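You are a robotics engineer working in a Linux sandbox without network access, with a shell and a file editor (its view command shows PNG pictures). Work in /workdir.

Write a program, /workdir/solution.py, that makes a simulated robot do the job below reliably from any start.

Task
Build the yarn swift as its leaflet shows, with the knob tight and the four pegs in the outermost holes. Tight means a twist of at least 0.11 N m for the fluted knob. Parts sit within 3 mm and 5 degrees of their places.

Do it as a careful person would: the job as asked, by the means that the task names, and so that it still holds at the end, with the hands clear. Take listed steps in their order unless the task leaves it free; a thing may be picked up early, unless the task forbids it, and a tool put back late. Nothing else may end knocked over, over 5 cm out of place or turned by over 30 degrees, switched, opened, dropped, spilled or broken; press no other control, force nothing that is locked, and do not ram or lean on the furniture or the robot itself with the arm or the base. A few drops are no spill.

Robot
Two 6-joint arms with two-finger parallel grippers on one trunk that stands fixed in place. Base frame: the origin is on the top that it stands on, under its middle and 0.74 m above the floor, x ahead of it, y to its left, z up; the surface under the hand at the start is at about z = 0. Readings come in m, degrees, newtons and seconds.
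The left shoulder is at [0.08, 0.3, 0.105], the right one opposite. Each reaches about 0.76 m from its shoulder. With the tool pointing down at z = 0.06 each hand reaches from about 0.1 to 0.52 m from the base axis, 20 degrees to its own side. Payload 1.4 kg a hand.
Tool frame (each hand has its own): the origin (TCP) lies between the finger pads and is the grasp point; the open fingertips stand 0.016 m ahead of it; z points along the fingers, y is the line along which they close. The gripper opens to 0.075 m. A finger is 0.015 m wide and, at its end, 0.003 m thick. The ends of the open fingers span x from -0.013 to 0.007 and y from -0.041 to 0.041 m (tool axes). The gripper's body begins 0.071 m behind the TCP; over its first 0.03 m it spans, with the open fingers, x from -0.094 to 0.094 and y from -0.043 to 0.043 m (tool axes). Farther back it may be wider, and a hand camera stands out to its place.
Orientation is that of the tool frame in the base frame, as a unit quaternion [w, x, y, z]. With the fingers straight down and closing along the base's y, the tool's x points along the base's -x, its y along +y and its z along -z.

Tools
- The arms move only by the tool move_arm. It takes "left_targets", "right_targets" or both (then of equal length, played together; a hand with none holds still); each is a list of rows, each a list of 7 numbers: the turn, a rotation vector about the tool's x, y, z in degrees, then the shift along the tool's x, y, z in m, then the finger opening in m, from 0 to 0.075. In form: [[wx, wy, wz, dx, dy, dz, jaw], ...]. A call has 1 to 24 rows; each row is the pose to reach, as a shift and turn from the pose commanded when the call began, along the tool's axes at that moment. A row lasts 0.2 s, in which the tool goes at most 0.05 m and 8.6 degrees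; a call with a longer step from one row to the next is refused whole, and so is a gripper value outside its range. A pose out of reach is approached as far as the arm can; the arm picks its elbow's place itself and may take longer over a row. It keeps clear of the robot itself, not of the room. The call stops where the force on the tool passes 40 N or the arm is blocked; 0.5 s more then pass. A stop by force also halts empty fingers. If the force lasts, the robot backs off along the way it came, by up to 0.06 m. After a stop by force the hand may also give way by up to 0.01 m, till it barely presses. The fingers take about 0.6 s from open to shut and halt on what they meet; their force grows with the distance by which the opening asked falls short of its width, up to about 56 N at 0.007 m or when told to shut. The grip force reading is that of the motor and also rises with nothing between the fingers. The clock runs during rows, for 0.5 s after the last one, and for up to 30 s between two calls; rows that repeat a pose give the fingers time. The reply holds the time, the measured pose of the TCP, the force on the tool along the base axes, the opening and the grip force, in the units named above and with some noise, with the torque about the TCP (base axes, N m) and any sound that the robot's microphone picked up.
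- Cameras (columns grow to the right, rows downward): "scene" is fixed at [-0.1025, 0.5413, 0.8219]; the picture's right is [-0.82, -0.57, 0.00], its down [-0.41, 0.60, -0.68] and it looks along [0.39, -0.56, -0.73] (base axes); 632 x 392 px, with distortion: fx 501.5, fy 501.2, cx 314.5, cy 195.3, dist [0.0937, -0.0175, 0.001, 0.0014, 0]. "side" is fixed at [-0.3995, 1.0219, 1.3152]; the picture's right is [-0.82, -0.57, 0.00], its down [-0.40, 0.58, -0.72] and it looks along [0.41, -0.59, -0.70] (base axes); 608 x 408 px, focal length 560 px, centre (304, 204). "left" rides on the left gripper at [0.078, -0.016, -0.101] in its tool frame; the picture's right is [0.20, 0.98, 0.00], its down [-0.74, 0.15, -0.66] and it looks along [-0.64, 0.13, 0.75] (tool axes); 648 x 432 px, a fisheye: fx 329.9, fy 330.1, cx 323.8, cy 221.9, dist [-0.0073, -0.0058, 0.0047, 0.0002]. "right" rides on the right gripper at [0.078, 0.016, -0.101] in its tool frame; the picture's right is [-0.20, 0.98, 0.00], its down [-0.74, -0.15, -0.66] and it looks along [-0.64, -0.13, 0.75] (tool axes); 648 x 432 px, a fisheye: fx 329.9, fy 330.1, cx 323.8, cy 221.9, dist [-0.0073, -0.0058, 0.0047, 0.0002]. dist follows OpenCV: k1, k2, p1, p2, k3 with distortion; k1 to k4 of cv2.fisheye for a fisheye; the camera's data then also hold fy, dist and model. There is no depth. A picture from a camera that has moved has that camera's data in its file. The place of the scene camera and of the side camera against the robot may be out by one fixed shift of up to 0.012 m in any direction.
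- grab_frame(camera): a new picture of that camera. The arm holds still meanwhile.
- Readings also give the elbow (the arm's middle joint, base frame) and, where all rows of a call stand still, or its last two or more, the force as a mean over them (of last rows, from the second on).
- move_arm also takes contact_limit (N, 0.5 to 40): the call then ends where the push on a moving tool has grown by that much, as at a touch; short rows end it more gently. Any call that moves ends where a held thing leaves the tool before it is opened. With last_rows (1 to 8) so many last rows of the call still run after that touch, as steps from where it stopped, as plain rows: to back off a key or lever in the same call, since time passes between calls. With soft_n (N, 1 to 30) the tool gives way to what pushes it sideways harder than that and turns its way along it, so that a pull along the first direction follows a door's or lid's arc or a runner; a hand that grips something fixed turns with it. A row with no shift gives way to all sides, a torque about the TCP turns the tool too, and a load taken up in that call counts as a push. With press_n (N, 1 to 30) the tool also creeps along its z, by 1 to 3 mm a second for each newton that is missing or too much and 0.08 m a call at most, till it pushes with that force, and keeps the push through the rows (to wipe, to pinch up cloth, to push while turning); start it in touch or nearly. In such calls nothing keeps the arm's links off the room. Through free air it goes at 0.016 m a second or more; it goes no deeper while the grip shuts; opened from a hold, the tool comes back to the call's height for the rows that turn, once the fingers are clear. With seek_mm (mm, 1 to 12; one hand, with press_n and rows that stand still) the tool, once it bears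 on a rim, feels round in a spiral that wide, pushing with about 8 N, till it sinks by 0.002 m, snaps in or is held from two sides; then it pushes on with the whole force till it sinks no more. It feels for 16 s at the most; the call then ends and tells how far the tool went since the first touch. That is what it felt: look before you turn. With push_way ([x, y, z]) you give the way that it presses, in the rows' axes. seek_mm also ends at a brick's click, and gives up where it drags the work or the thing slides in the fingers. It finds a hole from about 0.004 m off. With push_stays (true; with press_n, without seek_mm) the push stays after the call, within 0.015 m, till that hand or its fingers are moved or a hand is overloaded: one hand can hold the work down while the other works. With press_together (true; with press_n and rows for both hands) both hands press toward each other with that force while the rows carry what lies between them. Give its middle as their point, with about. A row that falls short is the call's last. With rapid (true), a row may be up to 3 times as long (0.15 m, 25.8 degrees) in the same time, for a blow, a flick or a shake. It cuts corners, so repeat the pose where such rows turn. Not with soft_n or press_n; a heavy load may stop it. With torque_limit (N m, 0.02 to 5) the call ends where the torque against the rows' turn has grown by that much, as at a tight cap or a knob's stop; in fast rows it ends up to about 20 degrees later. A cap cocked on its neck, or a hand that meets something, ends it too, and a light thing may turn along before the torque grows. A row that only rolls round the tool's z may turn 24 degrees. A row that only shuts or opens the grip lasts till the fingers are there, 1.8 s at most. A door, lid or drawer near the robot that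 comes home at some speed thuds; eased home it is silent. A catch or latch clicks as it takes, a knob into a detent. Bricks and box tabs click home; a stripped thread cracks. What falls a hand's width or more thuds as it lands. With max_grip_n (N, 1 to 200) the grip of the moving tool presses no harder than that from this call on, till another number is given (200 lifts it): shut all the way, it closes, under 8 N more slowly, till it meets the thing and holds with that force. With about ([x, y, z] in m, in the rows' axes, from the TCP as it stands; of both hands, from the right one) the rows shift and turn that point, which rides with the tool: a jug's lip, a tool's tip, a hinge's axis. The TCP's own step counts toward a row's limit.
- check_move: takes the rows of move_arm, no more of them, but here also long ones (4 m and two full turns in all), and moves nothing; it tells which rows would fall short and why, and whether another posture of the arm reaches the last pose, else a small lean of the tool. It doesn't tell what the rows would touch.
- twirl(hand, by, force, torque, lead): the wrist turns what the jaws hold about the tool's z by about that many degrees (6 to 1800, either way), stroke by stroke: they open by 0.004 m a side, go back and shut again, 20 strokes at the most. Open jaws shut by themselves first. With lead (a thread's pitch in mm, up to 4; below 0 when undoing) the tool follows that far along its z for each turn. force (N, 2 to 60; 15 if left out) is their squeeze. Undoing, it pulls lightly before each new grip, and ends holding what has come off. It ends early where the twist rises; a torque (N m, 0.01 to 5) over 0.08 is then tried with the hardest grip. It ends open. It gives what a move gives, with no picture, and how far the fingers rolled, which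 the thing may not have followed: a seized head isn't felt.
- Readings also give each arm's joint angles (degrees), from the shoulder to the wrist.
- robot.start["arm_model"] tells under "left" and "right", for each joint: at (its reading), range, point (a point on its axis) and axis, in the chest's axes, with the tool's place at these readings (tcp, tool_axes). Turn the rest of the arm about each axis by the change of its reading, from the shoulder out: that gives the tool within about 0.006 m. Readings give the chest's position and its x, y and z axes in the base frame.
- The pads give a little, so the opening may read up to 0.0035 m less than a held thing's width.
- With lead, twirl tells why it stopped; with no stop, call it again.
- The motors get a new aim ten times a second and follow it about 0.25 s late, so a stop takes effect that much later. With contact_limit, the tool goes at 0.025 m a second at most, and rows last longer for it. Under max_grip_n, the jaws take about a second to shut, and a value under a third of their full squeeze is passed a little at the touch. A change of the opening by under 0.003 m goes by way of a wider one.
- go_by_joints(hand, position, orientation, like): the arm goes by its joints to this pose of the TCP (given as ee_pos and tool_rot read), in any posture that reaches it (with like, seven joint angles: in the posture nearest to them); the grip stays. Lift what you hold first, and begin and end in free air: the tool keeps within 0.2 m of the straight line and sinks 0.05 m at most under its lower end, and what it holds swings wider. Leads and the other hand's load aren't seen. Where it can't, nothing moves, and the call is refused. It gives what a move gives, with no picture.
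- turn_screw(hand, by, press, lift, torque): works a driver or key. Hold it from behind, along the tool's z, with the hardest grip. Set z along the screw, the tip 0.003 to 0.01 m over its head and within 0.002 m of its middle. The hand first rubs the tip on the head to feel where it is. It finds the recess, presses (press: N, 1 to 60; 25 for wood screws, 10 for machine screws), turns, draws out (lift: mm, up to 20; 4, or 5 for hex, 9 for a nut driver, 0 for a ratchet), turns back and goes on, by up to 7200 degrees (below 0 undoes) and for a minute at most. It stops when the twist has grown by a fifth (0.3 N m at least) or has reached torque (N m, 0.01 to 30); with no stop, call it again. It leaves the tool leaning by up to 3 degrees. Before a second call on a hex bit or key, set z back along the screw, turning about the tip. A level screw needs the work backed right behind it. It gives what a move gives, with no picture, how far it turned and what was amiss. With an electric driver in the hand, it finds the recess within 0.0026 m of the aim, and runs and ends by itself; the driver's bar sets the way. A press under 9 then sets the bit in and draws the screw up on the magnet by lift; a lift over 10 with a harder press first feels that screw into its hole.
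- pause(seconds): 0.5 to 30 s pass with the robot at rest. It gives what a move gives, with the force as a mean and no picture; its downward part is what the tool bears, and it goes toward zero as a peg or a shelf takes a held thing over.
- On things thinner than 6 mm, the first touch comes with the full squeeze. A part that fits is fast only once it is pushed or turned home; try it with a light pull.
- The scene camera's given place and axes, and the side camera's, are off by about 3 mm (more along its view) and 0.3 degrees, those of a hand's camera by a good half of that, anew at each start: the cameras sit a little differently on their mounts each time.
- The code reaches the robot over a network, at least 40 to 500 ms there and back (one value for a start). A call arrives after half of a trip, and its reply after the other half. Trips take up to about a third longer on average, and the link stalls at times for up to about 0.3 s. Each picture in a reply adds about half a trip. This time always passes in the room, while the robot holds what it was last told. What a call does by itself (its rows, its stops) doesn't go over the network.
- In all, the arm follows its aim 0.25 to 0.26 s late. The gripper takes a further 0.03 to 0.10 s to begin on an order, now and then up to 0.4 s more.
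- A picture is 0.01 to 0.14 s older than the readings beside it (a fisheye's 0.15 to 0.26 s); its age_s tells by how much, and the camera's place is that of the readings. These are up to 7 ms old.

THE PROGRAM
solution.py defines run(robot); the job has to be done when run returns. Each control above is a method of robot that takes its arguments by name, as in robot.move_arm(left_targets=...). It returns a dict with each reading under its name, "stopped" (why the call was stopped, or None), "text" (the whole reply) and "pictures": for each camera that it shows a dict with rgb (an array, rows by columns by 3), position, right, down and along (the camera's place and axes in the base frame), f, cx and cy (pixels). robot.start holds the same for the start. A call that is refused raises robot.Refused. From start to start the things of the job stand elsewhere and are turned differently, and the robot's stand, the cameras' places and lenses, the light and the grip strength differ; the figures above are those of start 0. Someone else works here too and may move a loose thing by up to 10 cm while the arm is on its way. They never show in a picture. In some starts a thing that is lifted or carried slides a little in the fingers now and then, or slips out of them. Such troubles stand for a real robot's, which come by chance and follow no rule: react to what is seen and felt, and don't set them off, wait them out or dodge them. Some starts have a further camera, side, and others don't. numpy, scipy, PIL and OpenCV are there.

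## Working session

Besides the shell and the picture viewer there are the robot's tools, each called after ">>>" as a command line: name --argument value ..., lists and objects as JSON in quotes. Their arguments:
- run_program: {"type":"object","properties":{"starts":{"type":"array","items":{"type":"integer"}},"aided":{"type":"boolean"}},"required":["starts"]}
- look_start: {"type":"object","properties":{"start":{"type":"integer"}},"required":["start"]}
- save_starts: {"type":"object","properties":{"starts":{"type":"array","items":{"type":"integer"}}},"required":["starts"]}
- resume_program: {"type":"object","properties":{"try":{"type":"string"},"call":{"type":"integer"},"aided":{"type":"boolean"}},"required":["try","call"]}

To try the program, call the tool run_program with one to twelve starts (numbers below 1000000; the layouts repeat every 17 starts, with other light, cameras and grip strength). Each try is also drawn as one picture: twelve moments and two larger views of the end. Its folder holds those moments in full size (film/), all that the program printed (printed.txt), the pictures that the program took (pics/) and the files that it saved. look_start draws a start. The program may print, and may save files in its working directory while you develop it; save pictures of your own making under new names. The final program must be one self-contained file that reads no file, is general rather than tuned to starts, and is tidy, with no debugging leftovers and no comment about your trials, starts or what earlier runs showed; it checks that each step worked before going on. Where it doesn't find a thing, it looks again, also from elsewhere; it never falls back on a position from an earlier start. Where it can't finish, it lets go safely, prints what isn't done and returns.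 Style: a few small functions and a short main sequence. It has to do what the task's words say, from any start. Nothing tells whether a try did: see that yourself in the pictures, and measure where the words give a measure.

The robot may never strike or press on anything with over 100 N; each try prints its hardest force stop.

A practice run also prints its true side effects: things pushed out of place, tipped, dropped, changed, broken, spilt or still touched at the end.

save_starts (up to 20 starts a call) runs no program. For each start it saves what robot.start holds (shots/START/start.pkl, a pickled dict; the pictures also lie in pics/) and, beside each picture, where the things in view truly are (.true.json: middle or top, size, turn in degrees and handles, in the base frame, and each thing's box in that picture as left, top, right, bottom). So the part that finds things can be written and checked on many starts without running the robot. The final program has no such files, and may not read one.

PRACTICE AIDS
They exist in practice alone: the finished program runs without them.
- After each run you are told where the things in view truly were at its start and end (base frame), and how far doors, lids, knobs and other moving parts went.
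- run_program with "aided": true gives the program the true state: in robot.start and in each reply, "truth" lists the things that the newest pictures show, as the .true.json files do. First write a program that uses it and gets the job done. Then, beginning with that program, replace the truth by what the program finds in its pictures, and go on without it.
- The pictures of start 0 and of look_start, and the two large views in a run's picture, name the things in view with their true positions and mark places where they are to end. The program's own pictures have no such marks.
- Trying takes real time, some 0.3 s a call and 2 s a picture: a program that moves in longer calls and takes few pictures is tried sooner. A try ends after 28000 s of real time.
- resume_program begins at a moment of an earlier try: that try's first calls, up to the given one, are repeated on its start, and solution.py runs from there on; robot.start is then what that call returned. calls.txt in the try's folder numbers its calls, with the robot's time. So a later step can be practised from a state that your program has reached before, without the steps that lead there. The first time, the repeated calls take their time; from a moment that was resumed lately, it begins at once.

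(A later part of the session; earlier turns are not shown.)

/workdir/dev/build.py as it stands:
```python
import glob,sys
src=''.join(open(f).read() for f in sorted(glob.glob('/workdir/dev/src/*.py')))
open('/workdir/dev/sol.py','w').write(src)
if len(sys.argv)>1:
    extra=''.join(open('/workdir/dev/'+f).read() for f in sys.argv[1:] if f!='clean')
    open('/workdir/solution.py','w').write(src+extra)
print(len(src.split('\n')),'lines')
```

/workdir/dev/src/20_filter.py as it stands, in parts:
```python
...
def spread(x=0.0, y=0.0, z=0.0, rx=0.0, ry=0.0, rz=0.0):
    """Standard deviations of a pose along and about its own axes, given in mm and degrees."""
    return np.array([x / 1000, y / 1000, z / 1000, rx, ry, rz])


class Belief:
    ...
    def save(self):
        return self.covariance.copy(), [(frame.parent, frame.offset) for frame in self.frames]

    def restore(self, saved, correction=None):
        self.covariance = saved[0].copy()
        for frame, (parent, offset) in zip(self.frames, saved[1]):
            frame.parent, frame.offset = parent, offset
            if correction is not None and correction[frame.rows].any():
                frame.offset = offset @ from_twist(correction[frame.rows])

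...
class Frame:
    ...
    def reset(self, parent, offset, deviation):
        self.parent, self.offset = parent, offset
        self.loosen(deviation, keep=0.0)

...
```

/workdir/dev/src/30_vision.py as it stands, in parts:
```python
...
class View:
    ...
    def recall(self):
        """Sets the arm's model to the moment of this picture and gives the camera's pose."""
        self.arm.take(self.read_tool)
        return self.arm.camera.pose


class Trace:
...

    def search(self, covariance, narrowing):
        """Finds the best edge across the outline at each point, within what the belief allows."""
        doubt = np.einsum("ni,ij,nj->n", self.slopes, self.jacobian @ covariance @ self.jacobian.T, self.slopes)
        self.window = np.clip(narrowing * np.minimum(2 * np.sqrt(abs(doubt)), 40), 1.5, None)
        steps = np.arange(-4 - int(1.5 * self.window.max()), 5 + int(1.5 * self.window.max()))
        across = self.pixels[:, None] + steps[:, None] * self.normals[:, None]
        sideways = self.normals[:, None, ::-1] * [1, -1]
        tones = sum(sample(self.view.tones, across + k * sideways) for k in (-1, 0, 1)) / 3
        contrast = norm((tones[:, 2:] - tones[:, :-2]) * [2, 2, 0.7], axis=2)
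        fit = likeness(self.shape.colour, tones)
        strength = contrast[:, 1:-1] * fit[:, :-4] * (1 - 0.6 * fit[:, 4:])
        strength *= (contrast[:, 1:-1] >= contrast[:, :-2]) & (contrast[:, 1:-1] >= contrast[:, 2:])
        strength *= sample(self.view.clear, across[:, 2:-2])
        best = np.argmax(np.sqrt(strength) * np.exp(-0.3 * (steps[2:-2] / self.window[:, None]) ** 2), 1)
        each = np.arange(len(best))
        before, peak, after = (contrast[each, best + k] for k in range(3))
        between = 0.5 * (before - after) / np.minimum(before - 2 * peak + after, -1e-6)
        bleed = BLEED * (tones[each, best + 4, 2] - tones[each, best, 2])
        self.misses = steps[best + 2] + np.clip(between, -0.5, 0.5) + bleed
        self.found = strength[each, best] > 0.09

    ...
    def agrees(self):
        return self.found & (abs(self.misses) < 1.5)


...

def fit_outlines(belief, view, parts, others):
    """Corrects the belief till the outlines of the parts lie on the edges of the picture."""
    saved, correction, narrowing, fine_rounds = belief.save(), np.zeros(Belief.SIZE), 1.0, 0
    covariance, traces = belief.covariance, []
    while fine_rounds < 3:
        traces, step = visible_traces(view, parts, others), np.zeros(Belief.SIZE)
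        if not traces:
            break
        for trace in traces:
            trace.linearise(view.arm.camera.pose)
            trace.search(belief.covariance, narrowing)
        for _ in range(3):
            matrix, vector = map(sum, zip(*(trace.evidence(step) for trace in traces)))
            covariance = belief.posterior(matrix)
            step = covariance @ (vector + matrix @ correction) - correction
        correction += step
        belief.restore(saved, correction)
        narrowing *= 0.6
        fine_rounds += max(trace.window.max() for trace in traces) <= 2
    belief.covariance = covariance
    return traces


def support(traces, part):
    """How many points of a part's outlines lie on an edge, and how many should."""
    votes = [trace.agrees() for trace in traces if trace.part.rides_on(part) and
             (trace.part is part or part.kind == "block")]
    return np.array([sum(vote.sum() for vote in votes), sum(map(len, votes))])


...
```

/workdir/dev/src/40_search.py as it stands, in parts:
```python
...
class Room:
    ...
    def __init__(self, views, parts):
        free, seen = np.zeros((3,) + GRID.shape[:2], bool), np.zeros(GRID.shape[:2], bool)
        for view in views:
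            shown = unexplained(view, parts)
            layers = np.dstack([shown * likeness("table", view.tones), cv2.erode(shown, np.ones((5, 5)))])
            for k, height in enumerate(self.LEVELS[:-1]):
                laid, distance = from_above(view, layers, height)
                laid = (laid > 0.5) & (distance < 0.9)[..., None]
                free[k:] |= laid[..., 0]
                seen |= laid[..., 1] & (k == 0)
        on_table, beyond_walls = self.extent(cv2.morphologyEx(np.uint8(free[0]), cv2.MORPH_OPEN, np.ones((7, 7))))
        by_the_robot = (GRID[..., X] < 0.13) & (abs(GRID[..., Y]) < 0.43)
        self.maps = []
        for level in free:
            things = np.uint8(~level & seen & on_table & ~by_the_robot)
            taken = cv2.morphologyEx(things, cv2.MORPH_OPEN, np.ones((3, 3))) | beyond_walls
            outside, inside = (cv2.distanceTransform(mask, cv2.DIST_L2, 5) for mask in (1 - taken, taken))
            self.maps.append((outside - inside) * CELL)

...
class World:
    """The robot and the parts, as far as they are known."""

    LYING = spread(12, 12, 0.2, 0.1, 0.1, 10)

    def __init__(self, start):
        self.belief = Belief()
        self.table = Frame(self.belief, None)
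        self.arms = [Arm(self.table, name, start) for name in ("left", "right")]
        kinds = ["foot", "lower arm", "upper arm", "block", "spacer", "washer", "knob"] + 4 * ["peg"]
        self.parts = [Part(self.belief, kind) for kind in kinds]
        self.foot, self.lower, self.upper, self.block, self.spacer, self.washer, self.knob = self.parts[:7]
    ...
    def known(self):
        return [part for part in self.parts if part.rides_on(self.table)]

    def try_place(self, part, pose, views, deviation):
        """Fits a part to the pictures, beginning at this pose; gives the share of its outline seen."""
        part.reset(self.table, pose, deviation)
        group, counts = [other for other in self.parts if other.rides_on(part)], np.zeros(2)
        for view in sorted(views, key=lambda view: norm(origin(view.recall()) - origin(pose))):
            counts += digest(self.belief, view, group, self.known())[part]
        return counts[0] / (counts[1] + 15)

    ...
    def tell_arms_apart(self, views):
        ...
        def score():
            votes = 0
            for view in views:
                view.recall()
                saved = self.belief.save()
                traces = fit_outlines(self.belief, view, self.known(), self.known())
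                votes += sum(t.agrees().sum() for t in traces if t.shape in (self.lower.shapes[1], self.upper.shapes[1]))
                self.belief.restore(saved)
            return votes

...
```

```bash
cd /workdir/dev; python - <<'E'
f='src/30_vision.py'; s=open(f).read()
s=s.replace("def search(self, covariance, narrowing):","def search(self, covariance, widest, narrowing):")
s=s.replace("np.minimum(2 * np.sqrt(abs(doubt)), 40)","np.minimum(2 * np.sqrt(abs(doubt)), widest)")
s=s.replace("def fit_outlines(belief, view, parts, others):","def fit_outlines(belief, view, parts, others, widest):")
s=s.replace("trace.search(belief.covariance, narrowing)","trace.search(belief.covariance, widest, narrowing)")
s=s.replace("while fine_rounds < 3:","while fine_rounds < 2:")
a=s.index("def support(")
s=s[:a]+'''def support(traces):
    """How much of the outlines lies on edges, and how much should; long outlines count less."""
    weights = np.array([min(len(trace.points), 40) for trace in traces])
    return np.array([weights @ [trace.agrees().mean() for trace in traces], weights.sum()])


def share(traces):
    agreeing, expected = support(traces)
    return agreeing / max(expected, 1)


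def of_part(traces, part):
    return [trace for trace in traces if trace.part is part]


def doubtful(traces, least):
    return [part for part in {trace.part for trace in traces} if share(of_part(traces, part)) < least]


def digest(belief, view, parts, others):
    """Takes in a picture and gives the traces. Parts that are not where they should be have no say."""
    view.recall()
    before, fits = belief.save(), []
    for widest in (4, 40):
        belief.restore(before)
        traces = fit_outlines(belief, view, parts, others, widest)
        fits.append((support(traces)[0] - widest / 20, widest, traces, belief.save()))
        if not doubtful(traces, 0.7):
            break
    _, widest, traces, after = max(fits, key=lambda fit: fit[0])
    astray = doubtful(traces, 0.45)
    belief.restore(before if astray else after)
    if astray:
        traces = [trace for trace in traces if trace.part in astray]
        traces += fit_outlines(belief, view, [part for part in parts if part not in astray], others, widest)
    return traces
'''
open(f,'w').write(s)
f='src/40_search.py'; s=open(f).read()
s=s.replace('''            counts += digest(self.belief, view, group, self.known())[part]
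        return counts[0] / (counts[1] + 15)''','''            counts += support(digest(self.belief, view, group, self.known()))
        return counts[0] / (counts[1] + 10)''')
s=s.replace("LYING = spread(12, 12, 0.2, 0.1, 0.1, 10)","LYING = spread(10, 10, 0.2, 0.1, 0.1, 3)")
s=s.replace("part.reset(self.table, pose, deviation)","part.reset(self.table, pose, deviation + spread(rz=20 * (part is self.knob)))")
s=s.replace('''                traces = fit_outlines(self.belief, view, self.known(), self.known())''','''                traces = fit_outlines(self.belief, view, [self.lower, self.upper], self.known(), 4)''')
s=s.replace('''        for level in free:
''','''        for level, least in zip(free, (3, 7, 7)):
''').replace("cv2.MORPH_OPEN, np.ones((3, 3))) | beyond","cv2.MORPH_OPEN, np.ones((least, least))) | beyond")
open(f,'w').write(s)
E
python build.py; export OMP_NUM_THREADS=1 OPENBLAS_NUM_THREADS=1; (python t_det.py "range(17,26)" /workdir/pics/m.png > /tmp/o1 2>&1 &  python t_det.py "range(26,34)" /workdir/pics/m2.png >/tmp/o2 2>&1; wait); cat /tmp/o1 /tmp/o2 | cut -c1-250
```

```text
952 lines
17 foot [0.85, 0.7, 0.73, 0.32, 0.2, 0.2, 0.84, 0.15] lower [0.87] upper [0.17, 0.91] block [0.95] space [0.74, 0.5, 0.26, 0.35, 0.44, 0.26, 0.21, 0.33] washe [0.95] knob [0.89] (66, 9) 
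    [[-1, 0], [-2, 0], [-1, 0], [-1, 0], [-1, -1], [-2, 0], [-2, 0]] [17.3  9.1  0.7]
18 foot [0.87] lower [0.93] upper [0.92] block [0.96] space [0.84, 0.51, 0.21, 0.28, 0.25, 0.51, 0.29, 0.31] washe [0.9] knob [0.94] (82, 6) 
    [[-2, -1], [-2, 0], [-3, 0], [-2, -1], [-2, 0], [-2, 1], [-3, 0]] [11.6  5.9  0.9]
19 foot [0.89] lower [0.82, 0.59, 0.54, 0.45, 0.55, 0.64, 0.45, 0.55] upper [0.78, 0.49, 0.51, 0.46, 0.14, 0.24, 0.22, 0.54] block [0.95] space [0.96] washe [0.89] knob [0.96] (36, 61) 
    [[-2, -1], [-2, -1], [-3, 0], [-2, -1], [-2, 0], [-2, 0], [-2, 0]] [30.8  9.7  0.8]
20 foot [0.91] lower [0.78, 0.77, 0.43, 0.52, 0.46, 0.65, 0.31, 0.39] upper [0.82, 0.56, 0.68, 0.32, 0.13, 0.19, 0.55, 0.45] block [0.96] space [0.94] washe [0.9] knob [0.94] (56, 2) 
    [[-3, -1], [-3, -2], [35, -4], [-3, 0], [-4, 0], [-3, 0], [-2, -1]] [27.2 10.6  0.7]
21 foot [0.94] lower [0.77, 0.45, 0.45, 0.84, 0.4, 0.42, 0.43, 0.13] upper [0.86] block [0.96] space [0.97] washe [0.95] knob [0.93] (101, 6) 
    [[2, -2], [2, -3], [-1, -3], [2, -2], [0, -3], [0, -3], [0, -4]] [21.7  9.6  0.9]
22 foot [0.88] lower [0.86] upper [0.77, 0.47, 0.79, 0.47, 0.5, 0.16, 0.24, 0.2] block [0.93] space [0.96] washe [0.89] knob [0.85] (6, 0) 
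    [[-1, 3], [-3, 3], [-49, -58], [-1, 3], [0, 4], [-1, 5], [1, 5]] [25.1 15.3  0.8]
23 foot [0.96] lower [0.86] upper [0.85, 0.52, 0.52, 0.45, 0.29, 0.18, 0.14, 0.48] block [0.9] space [0.87] washe [0.77, 0.3, 0.26, 0.19, 0.08, 0.32, 0.21, 0.24] knob [0.96] (105, 13) 
    [[0, 1], [-2, 1], [0, -1], [-1, 1], [-1, 0], [0, 0], [-1, -1]] [26.  12.1  0.8]
24 foot [0.94] lower [0.91] upper [0.94] block [0.94] space [0.93] washe [0.92] knob [0.94] (79, 2) 
    [[0, 0], [-1, 0], [0, 0], [-1, -1], [0, -1], [-1, -1], [-1, 0]] [11.1  8.2  0.8]
25 foot [0.92] lower [0.86] upper [0.91] block [0.94] space [0.87] washe [0.81, 0.26, 0.29, 0.28, 0.36, 0.36, 0.27, 0.2] knob [0.96] (78, 8) 
    [[-2, 2], [-2, 2], [-3, 2], [-2, 1], [-2, 3], [-2, 2], [-2, 3]] [14.2  7.8  0.8]
26 foot [0.86] lower [0.83, 0.88] upper [0.92] block [0.96] space [0.9] washe [0.96] knob [0.92] (80, 8) 
    [[1, -2], [1, -3], [0, -2], [0, -2], [1, -1], [1, -2], [1, -2]] [11.6  7.7  0.7]
27 foot [0.93] lower [0.85] upper [0.76, 0.49, 0.58, 0.42, 0.17, 0.15, 0.23, 0.43] block [0.92] space [0.94] washe [0.85, 0.25, 0.24, 0.23, 0.26, 0.24, 0.12, 0.28] knob [0.95] (14, 78) 
    [[-4, 2], [-5, 2], [-4, 1], [-5, 2], [-4, 2], [-4, 3], [-4, 2]] [25.6 10.6  0.9]
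28 foot [0.95] lower [0.89] upper [0.91] block [0.95] space [0.83, 0.42, 0.43, 0.21, 0.3, 0.27, 0.23, 0.29] washe [0.96] knob [0.69, 0.69, 0.58, 0.93] (71, 11) 
    [[-2, 0], [-2, -2], [-1, -1], [-2, -1], [-2, -1], [-1, -1], [-2, -1]] [14.4  9.3  0.8]
29 foot [0.92] lower [0.8, 0.8, 0.44, 0.44, 0.39, 0.44, 0.54, 0.16] upper [0.74, 0.49, 0.44, 0.38, 0.16, 0.51, 0.17, 0.2] block [0.92] space [0.86] washe [0.87] knob [0.93] (7, 79) 
    [[2, -1], [1, 0], [1, -2], [1, -1], [1, -1], [1, -1], [1, 0]] [29.6 11.8  0.8]
30 foot [0.83, 0.27, 0.29, 0.82, 0.83, 0.15, 0.08, 0.82] lower [0.84, 0.81, 0.37, 0.41, 0.51, 0.53, 0.15, 0.13] upper [0.89] block [0.95] space [0.78, 0.52, 0.44, 0.37, 0.27, 0.12, 0.23, 0.21] washe [0.93] knob [0.94] (62, 3) 
    [[0, 0], [-2, -1], [-1, 0], [-1, -1], [-1, -1], [-1, 0], [-1, 0]] [27.4 10.4  0.8]
31 foot [0.86] lower [0.87] upper [0.17, 0.93] block [0.15, 0.19, 0.95] space [0.77, 0.43, 0.1, 0.24, 0.25, 0.09, 0.24, 0.05] washe [0.86] knob [0.95] (74, 5) 
    [[-3, -1], [-2, -2], [-3, -2], [-2, -1], [-3, -1], [-4, -2], [-4, -1]] [17.7 15.   0.8]
32 foot [0.94] lower [0.87] upper [0.89] block [0.97] space [0.91] washe [0.97] knob [0.95] (3, 69) 
    [[-6, 6], [-8, 8], [-4, 8], [-7, 8], [-5, 6], [-4, 7], [-5, 8]] [10.3  8.5  0.8]
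33 foot [0.83, 0.27, 0.27, 0.85, 0.25, 0.09, 0.21, 0.79] lower [0.83, 0.84, 0.55, 0.44, 0.54, 0.49, 0.25, 0.08] upper [0.91] block [0.94] space [0.5, 0.89] washe [0.89] knob [0.95] (78, 11) 
    [[-1, -1], [-1, -2], [-2, -1], [-1, -1], [-1, -1], [-1, 0], [-1, 0]] [24.1  8.7  0.9]
```

```bash
cd /workdir; ls -la . dev dev/src runs; cat dev/build.py; cat dev/src/10_geometry.py
```

```text
.:
total 36
drwxr-xr-x  7 agent agent 4096 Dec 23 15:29 .
drwxr-xr-x 22 root  root  4096 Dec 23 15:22 ..
drwxr-xr-x  3 agent agent 4096 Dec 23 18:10 dev
drwxr-xr-x  2 agent agent 4096 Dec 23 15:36 pics
drwxr-xr-x 34 agent agent 4096 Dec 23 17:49 runs
drwxr-xr-x 19 agent agent 4096 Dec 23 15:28 shots
-rw-r--r--  1 agent agent 5362 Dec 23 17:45 solution.py
drwxr-xr-x  3 agent agent 4096 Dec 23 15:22 start0

dev:
total 712
drwxr-xr-x 3 agent agent   4096 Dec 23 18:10 .
drwxr-xr-x 7 agent agent   4096 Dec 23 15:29 ..
-rw-r--r-- 1 agent agent   3186 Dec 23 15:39 ba0.py
-rw-r--r-- 1 agent agent  18596 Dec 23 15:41 ba7.pkl
-rw-r--r-- 1 agent agent   4448 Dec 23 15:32 base.py
-rw-r--r-- 1 agent agent    335 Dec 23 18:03 build.py
-rw-r--r-- 1 agent agent    364 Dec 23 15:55 cal7.txt
-rw-r--r-- 1 agent agent   1758 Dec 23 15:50 col.py
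-rw-r--r-- 1 agent agent   2300 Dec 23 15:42 em0.py
-rw-r--r-- 1 agent agent   1792 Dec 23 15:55 exp.py
-rw-r--r-- 1 agent agent   2027 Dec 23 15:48 fing.py
-rw-r--r-- 1 agent agent   3641 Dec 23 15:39 fit0.py
-rw-r--r-- 1 agent agent   4016 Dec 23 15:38 geo.py
-rw-r--r-- 1 agent agent    844 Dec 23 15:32 kin0.py
-rw-r--r-- 1 agent agent   1710 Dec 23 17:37 lay.py
-rw-r--r-- 1 agent agent 280064 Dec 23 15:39 mask_left.npy
-rw-r--r-- 1 agent agent 280064 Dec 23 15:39 mask_right.npy
-rw-r--r-- 1 agent agent    726 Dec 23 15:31 mont.py
-rw-r--r-- 1 agent agent   1459 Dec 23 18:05 off.py
-rw-r--r-- 1 agent agent   5276 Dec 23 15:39 poses7.pkl
-rw-r--r-- 1 agent agent  45049 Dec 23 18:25 sol.py
drwxr-xr-x 2 agent agent   4096 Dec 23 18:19 src
-rw-r--r-- 1 agent agent   1334 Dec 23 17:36 t1.py
-rw-r--r-- 1 agent agent    914 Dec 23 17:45 t2.py
-rw-r--r-- 1 agent agent   1541 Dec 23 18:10 t_det.py
-rw-r--r-- 1 agent agent   1363 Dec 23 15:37 vis.py

dev/src:
total 60
drwxr-xr-x 2 agent agent  4096 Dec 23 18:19 .
drwxr-xr-x 3 agent agent  4096 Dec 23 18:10 ..
-rw-r--r-- 1 agent agent  8167 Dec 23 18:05 10_geometry.py
-rw-r--r-- 1 agent agent  6161 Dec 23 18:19 20_filter.py
-rw-r--r-- 1 agent agent 11191 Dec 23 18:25 30_vision.py
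-rw-r--r-- 1 agent agent  8707 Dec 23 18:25 40_search.py
-rw-r--r-- 1 agent agent 10823 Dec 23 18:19 50_plan.py

runs:
total 136
drwxr-xr-x 34 agent agent 4096 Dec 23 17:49 .
drwxr-xr-x  7 agent agent 4096 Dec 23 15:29 ..
drwxr-xr-x  4 agent agent 4096 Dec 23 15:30 002_start0
drwxr-xr-x  4 agent agent 4096 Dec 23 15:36 003_start7
drwxr-xr-x  4 agent agent 4096 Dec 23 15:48 004_start7
drwxr-xr-x  4 agent agent 4096 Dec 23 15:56 005_start7
drwxr-xr-x  4 agent agent 4096 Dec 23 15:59 006_start7
drwxr-xr-x  4 agent agent 4096 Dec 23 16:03 007_start7
drwxr-xr-x  4 agent agent 4096 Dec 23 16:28 008_start7
drwxr-xr-x  4 agent agent 4096 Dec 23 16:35 009_start7
drwxr-xr-x  4 agent agent 4096 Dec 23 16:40 010_start7
drwxr-xr-x  4 agent agent 4096 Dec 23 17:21 011_start7
drwxr-xr-x  4 agent agent 4096 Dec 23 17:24 012_start7
drwxr-xr-x  4 agent agent 4096 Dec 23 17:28 013_start7
drwxr-xr-x  4 agent agent 4096 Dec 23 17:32 014_start7
drwxr-xr-x  4 agent agent 4096 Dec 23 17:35 015_start7
drwxr-xr-x  4 agent agent 4096 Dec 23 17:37 016_start7
drwxr-xr-x  4 agent agent 4096 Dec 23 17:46 017_start17
drwxr-xr-x  4 agent agent 4096 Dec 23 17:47 017_start18
drwxr-xr-x  4 agent agent 4096 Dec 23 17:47 017_start19
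drwxr-xr-x  4 agent agent 4096 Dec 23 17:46 017_start20
drwxr-xr-x  4 agent agent 4096 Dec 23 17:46 017_start21
drwxr-xr-x  4 agent agent 4096 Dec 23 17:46 017_start22
drwxr-xr-x  4 agent agent 4096 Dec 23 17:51 018_start23
drwxr-xr-x  4 agent agent 4096 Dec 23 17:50 018_start24
drwxr-xr-x  4 agent agent 4096 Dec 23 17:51 018_start25
drwxr-xr-x  4 agent agent 4096 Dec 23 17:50 018_start26
drwxr-xr-x  4 agent agent 4096 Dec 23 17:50 018_start27
drwxr-xr-x  4 agent agent 4096 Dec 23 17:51 018_start28
drwxr-xr-x  4 agent agent 4096 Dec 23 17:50 018_start29
drwxr-xr-x  4 agent agent 4096 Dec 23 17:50 018_start30
drwxr-xr-x  4 agent agent 4096 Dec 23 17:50 018_start31
drwxr-xr-x  4 agent agent 4096 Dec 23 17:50 018_start32
drwxr-xr-x  4 agent agent 4096 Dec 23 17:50 018_start33
import glob,sys
src=''.join(open(f).read() for f in sorted(glob.glob('/workdir/dev/src/*.py')))
open('/workdir/dev/sol.py','w').write(src)
if len(sys.argv)>1:
    extra=''.join(open('/workdir/dev/'+f).read() for f in sys.argv[1:] if f!='clean')
    open('/workdir/solution.py','w').write(src+extra)
print(len(src.split('\n')),'lines')
"""Builds the yarn swift: spacer, crossed arms, washer and knob on the bolt, then the four pegs.

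One Kalman filter holds the errors of both robot arms and the poses of all parts. It is fed by
fitting the outlines of the parts to the pictures of the hand cameras. Grips and paths are chosen
against that model, and every step is looked at before the next one begins.
Lengths are in metres, angles in degrees, and poses are 4 x 4 matrices.
"""
import cv2
import numpy as np
from numpy.linalg import inv, norm
from scipy.spatial.transform import Rotation


class Trouble(Exception):
    """A step did not go as planned."""


# ---------------------------------------------------------------- poses and arm kinematics

X, Y, Z = range(3)


def shift(x=0.0, y=0.0, z=0.0):
    offset = np.stack(np.broadcast_arrays(x, y, z), -1)
    pose = np.tile(np.eye(4), offset.shape[:-1] + (1, 1))
    pose[..., :3, 3] = offset
    return pose


def turn(axis, degrees):
    angle, i, j = np.radians(degrees), (axis + 1) % 3, (axis + 2) % 3
    pose = np.tile(np.eye(4), np.shape(angle) + (1, 1))
    pose[..., i, i] = pose[..., j, j] = np.cos(angle)
    pose[..., j, i], pose[..., i, j] = np.sin(angle), -np.sin(angle)
    return pose


def apply(pose, points):
    return np.asarray(points) @ np.swapaxes(pose[..., :3, :3], -1, -2) + pose[..., None, :3, 3]


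def origin(pose):
    return pose[..., :3, 3]


def pose_of(position, axes):
    pose = shift(*position)
    pose[:3, :3] = axes
    return pose


def from_twist(twist):
    return pose_of(twist[:3], Rotation.from_rotvec(twist[3:], degrees=True).as_matrix())


def to_twist(pose):
    return np.r_[origin(pose), Rotation.from_matrix(pose[:3, :3]).as_rotvec(degrees=True)]


def adjoint(pose):
    """Maps a small twist in the axes of a pose to the axes of its parent."""
    axes, matrix = pose[:3, :3], np.zeros((6, 6))
    matrix[:3, :3] = matrix[3:, 3:] = axes
    matrix[:3, 3:] = np.radians(np.cross(origin(pose), axes.T).T)
    return matrix


def angle_of(y, x):
    return np.degrees(np.arctan2(y, x))


def wrap(degrees):
    return (degrees + 180) % 360 - 180


def ramp(value, zero, one):
    return np.clip((value - zero) / (one - zero), 0, 1)


DOWN = turn(Y, 180)
LINKS = [(np.eye(4), Z), (shift(0.02), Y), (shift(z=0.264) @ turn(Y, -90), Y),
         (shift(0.245, 0, 0.06) @ turn(Y, -90), Y), (shift(z=-0.074), X), (DOWN, Z)]
FLANGE = shift(0.044, 0, 0.1662)
JOINT_LOW = np.array([-148, -88, 2, -88, -88, -118])
JOINT_HIGH = np.array([148, 118, 175, 88, 88, 118])


def link_poses(joints):
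    """The poses of the six links and of the tool, seen from the shoulder."""
    poses = [np.eye(4)]
    for k, (link, axis) in enumerate(LINKS):
        poses.append(poses[-1] @ link @ turn(axis, joints[..., k]))
    return poses[1:] + [poses[-1] @ FLANGE]


def joints_for(tool):
    """The joint angles for a tool pose seen from the shoulder; NaN where it is too far."""
    wrist = origin(tool @ inv(FLANGE))
    yaw = angle_of(wrist[..., 1], wrist[..., 0])
    axes = turn(Z, -yaw) @ tool
    pitch = angle_of(-axes[..., 0, 2], -axes[..., 2, 2])
    swing = np.degrees(np.arcsin(np.clip(axes[..., 1, 2], -1, 1)))
    roll = angle_of(axes[..., 1, 0], axes[..., 1, 1])
    out = np.hypot(wrist[..., 0], wrist[..., 1]) - 0.02 + 0.074 * np.sin(np.radians(pitch))
    up = wrist[..., 2] + 0.074 * np.cos(np.radians(pitch))
    upper, fore = 0.264, np.hypot(0.245, 0.06)
    cosine = (out ** 2 + up ** 2 - upper ** 2 - fore ** 2) / (2 * upper * fore)
    bend = np.arccos(np.where(abs(cosine) <= 1, cosine, np.nan))
    shoulder = angle_of(out, up) - angle_of(fore * np.sin(bend), upper + fore * np.cos(bend))
    elbow = np.degrees(bend) + angle_of(0.06, 0.245)
    return np.stack([yaw, shoulder, elbow, pitch + 180 - shoulder - elbow, swing, roll], -1)


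# ---------------------------------------------------------------- shapes of the parts

def ring(radius, count, height=0.0):
    angle = (np.arange(count) + 0.5) * 2 * np.pi / count
    return np.stack([radius * np.cos(angle), radius * np.sin(angle), np.full(count, height)], 1)


def densify(polygon, step=0.001):
    closed = np.vstack([polygon, polygon[:1]])
    along = np.r_[0, np.cumsum(norm(np.diff(closed, axis=0), axis=1))]
    stops = np.arange(0, along[-1], step)
    return np.stack([np.interp(stops, along, closed[:, k]) for k in range(3)], 1)


class Solid:
    """A box with rounded upright corners and rounded edges: a bar, a drum or a ball."""

    def __init__(self, colour, length, width, bottom, top, corner, edge=0.0, lobes=None):
        self.colour, self.corner, self.edge = colour, corner, edge
        self.middle = np.array([0, 0, (bottom + top) / 2])
        self.half = np.array([length, width, top - bottom]) / 2
        self.core = self.half - [corner, corner, edge]
        level = ring(1, 96)
        plan = np.sign(level) * self.core + (corner - edge) * level
        if lobes is not None:
            centres = ring(corner - lobes, 6)
            plan = centres[np.argmax(level @ centres.T, 1)] + (lobes - edge) * level
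        rise = np.radians(np.r_[-90:0:15, -1, 1, 15:91:15])[:, None, None]
        height = (np.sign(rise) * self.core[Z] + edge * np.sin(rise)) * [0, 0, 1]
        self.vertices = (self.middle + plan + edge * np.cos(rise) * level + height).reshape(-1, 3)

    def distance(self, points):
        x, y, z = np.moveaxis(abs(points - self.middle) - self.core, -1, 0)
        flat = np.hypot(np.maximum(x, 0), np.maximum(y, 0)) + np.minimum(np.maximum(x, y), 0)
        flat -= self.corner - self.edge
        inside = np.minimum(np.maximum(flat, z), 0)
        return np.hypot(np.maximum(flat, 0), np.maximum(z, 0)) + inside - self.edge

    def depth(self, eye, rays):
        """How far the rays go till they meet this solid; infinite where they miss it."""
        along = rays @ (self.middle - eye)
        near = np.flatnonzero(norm(eye + along[:, None] * rays - self.middle, axis=1) < norm(self.half))
        depth, gone = np.full(len(rays), np.inf), np.maximum(along[near] - norm(self.half), 0)
        for _ in range(12 if len(near) else 0):
            gap = self.distance(eye + gone[:, None] * rays[near])
            gone = gone + gap
            depth[near] = np.where(gap < 0.001, gone, np.inf)
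        return depth

    def outline(self, eye):
        ahead = self.middle + np.clip(eye - self.middle, -self.half, self.half) - eye
        right = np.cross(ahead, [0.48, 0.6, 0.64])
        seen = (self.vertices - eye) @ np.array([right, np.cross(ahead, right) / norm(ahead), ahead]).T
        hull = cv2.convexHull(np.float32(1000 * seen[:, :2] / seen[:, 2:]), returnPoints=False)
        return densify(self.vertices[hull[:, 0]])


class Hole:
    """The rim of a hole in a top face."""

    def __init__(self, colour, radius, x, height):
        self.colour, self.rim = colour, densify(ring(radius, 32, height) + [x, 0, 0], 0.0005)

    def outline(self, eye):
        return self.rim


def drum(colour, radius, bottom, top, edge=0.0, lobes=None):
    return Solid(colour, 2 * radius, 2 * radius, bottom, top, radius, edge, lobes)


def bar_shapes(floor_of_middle_hole):
    holes = [Hole("light wood", 0.0052, x, 0.02) for x in BAR_HOLES]
    return [Solid("light wood", 0.44, 0.0337, 0, 0.02, 0.008, 0.0015),
            Hole("light wood", 0.0052, 0, floor_of_middle_hole)] + holes


BAR_HOLES = (0.2, -0.2, 0.16, -0.16, 0.12, -0.12)
BLOCK_HOLES = (-0.0675, -0.0225, 0.0225, 0.0675)
BOLT_TOP = 0.09
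SHAPES = {
    "foot": [drum("dark wood", 0.08, 0, 0.026, 0.008), drum(None, 0.005, 0.026, BOLT_TOP)],
    "lower arm": bar_shapes(0.01),
    "upper arm": bar_shapes(0.02),
    "block": [Solid("light wood", 0.19, 0.05, 0, 0.024, 0.004, 0.002)],
    "spacer": [drum("black", 0.0238, 0, 0.022, 0.0005)],
    "washer": [drum(None, 0.0186, 0, 0.007), drum("white", 0.0186, 0.0078, 0.008),
               Hole("white", 0.0055, 0, 0.008)],
    "knob": [drum("red", 0.018, 0.007, 0.026, 0.002, lobes=0.004), drum("red", 0.0097, 0, 0.007)],
    "peg": [drum("dark wood", 0.007, 0.015, 0.11), drum("dark wood", 0.0104, 0.1046, 0.1254, 0.0104),
            drum("dark wood", 0.0045, 0, 0.015)],
}
```

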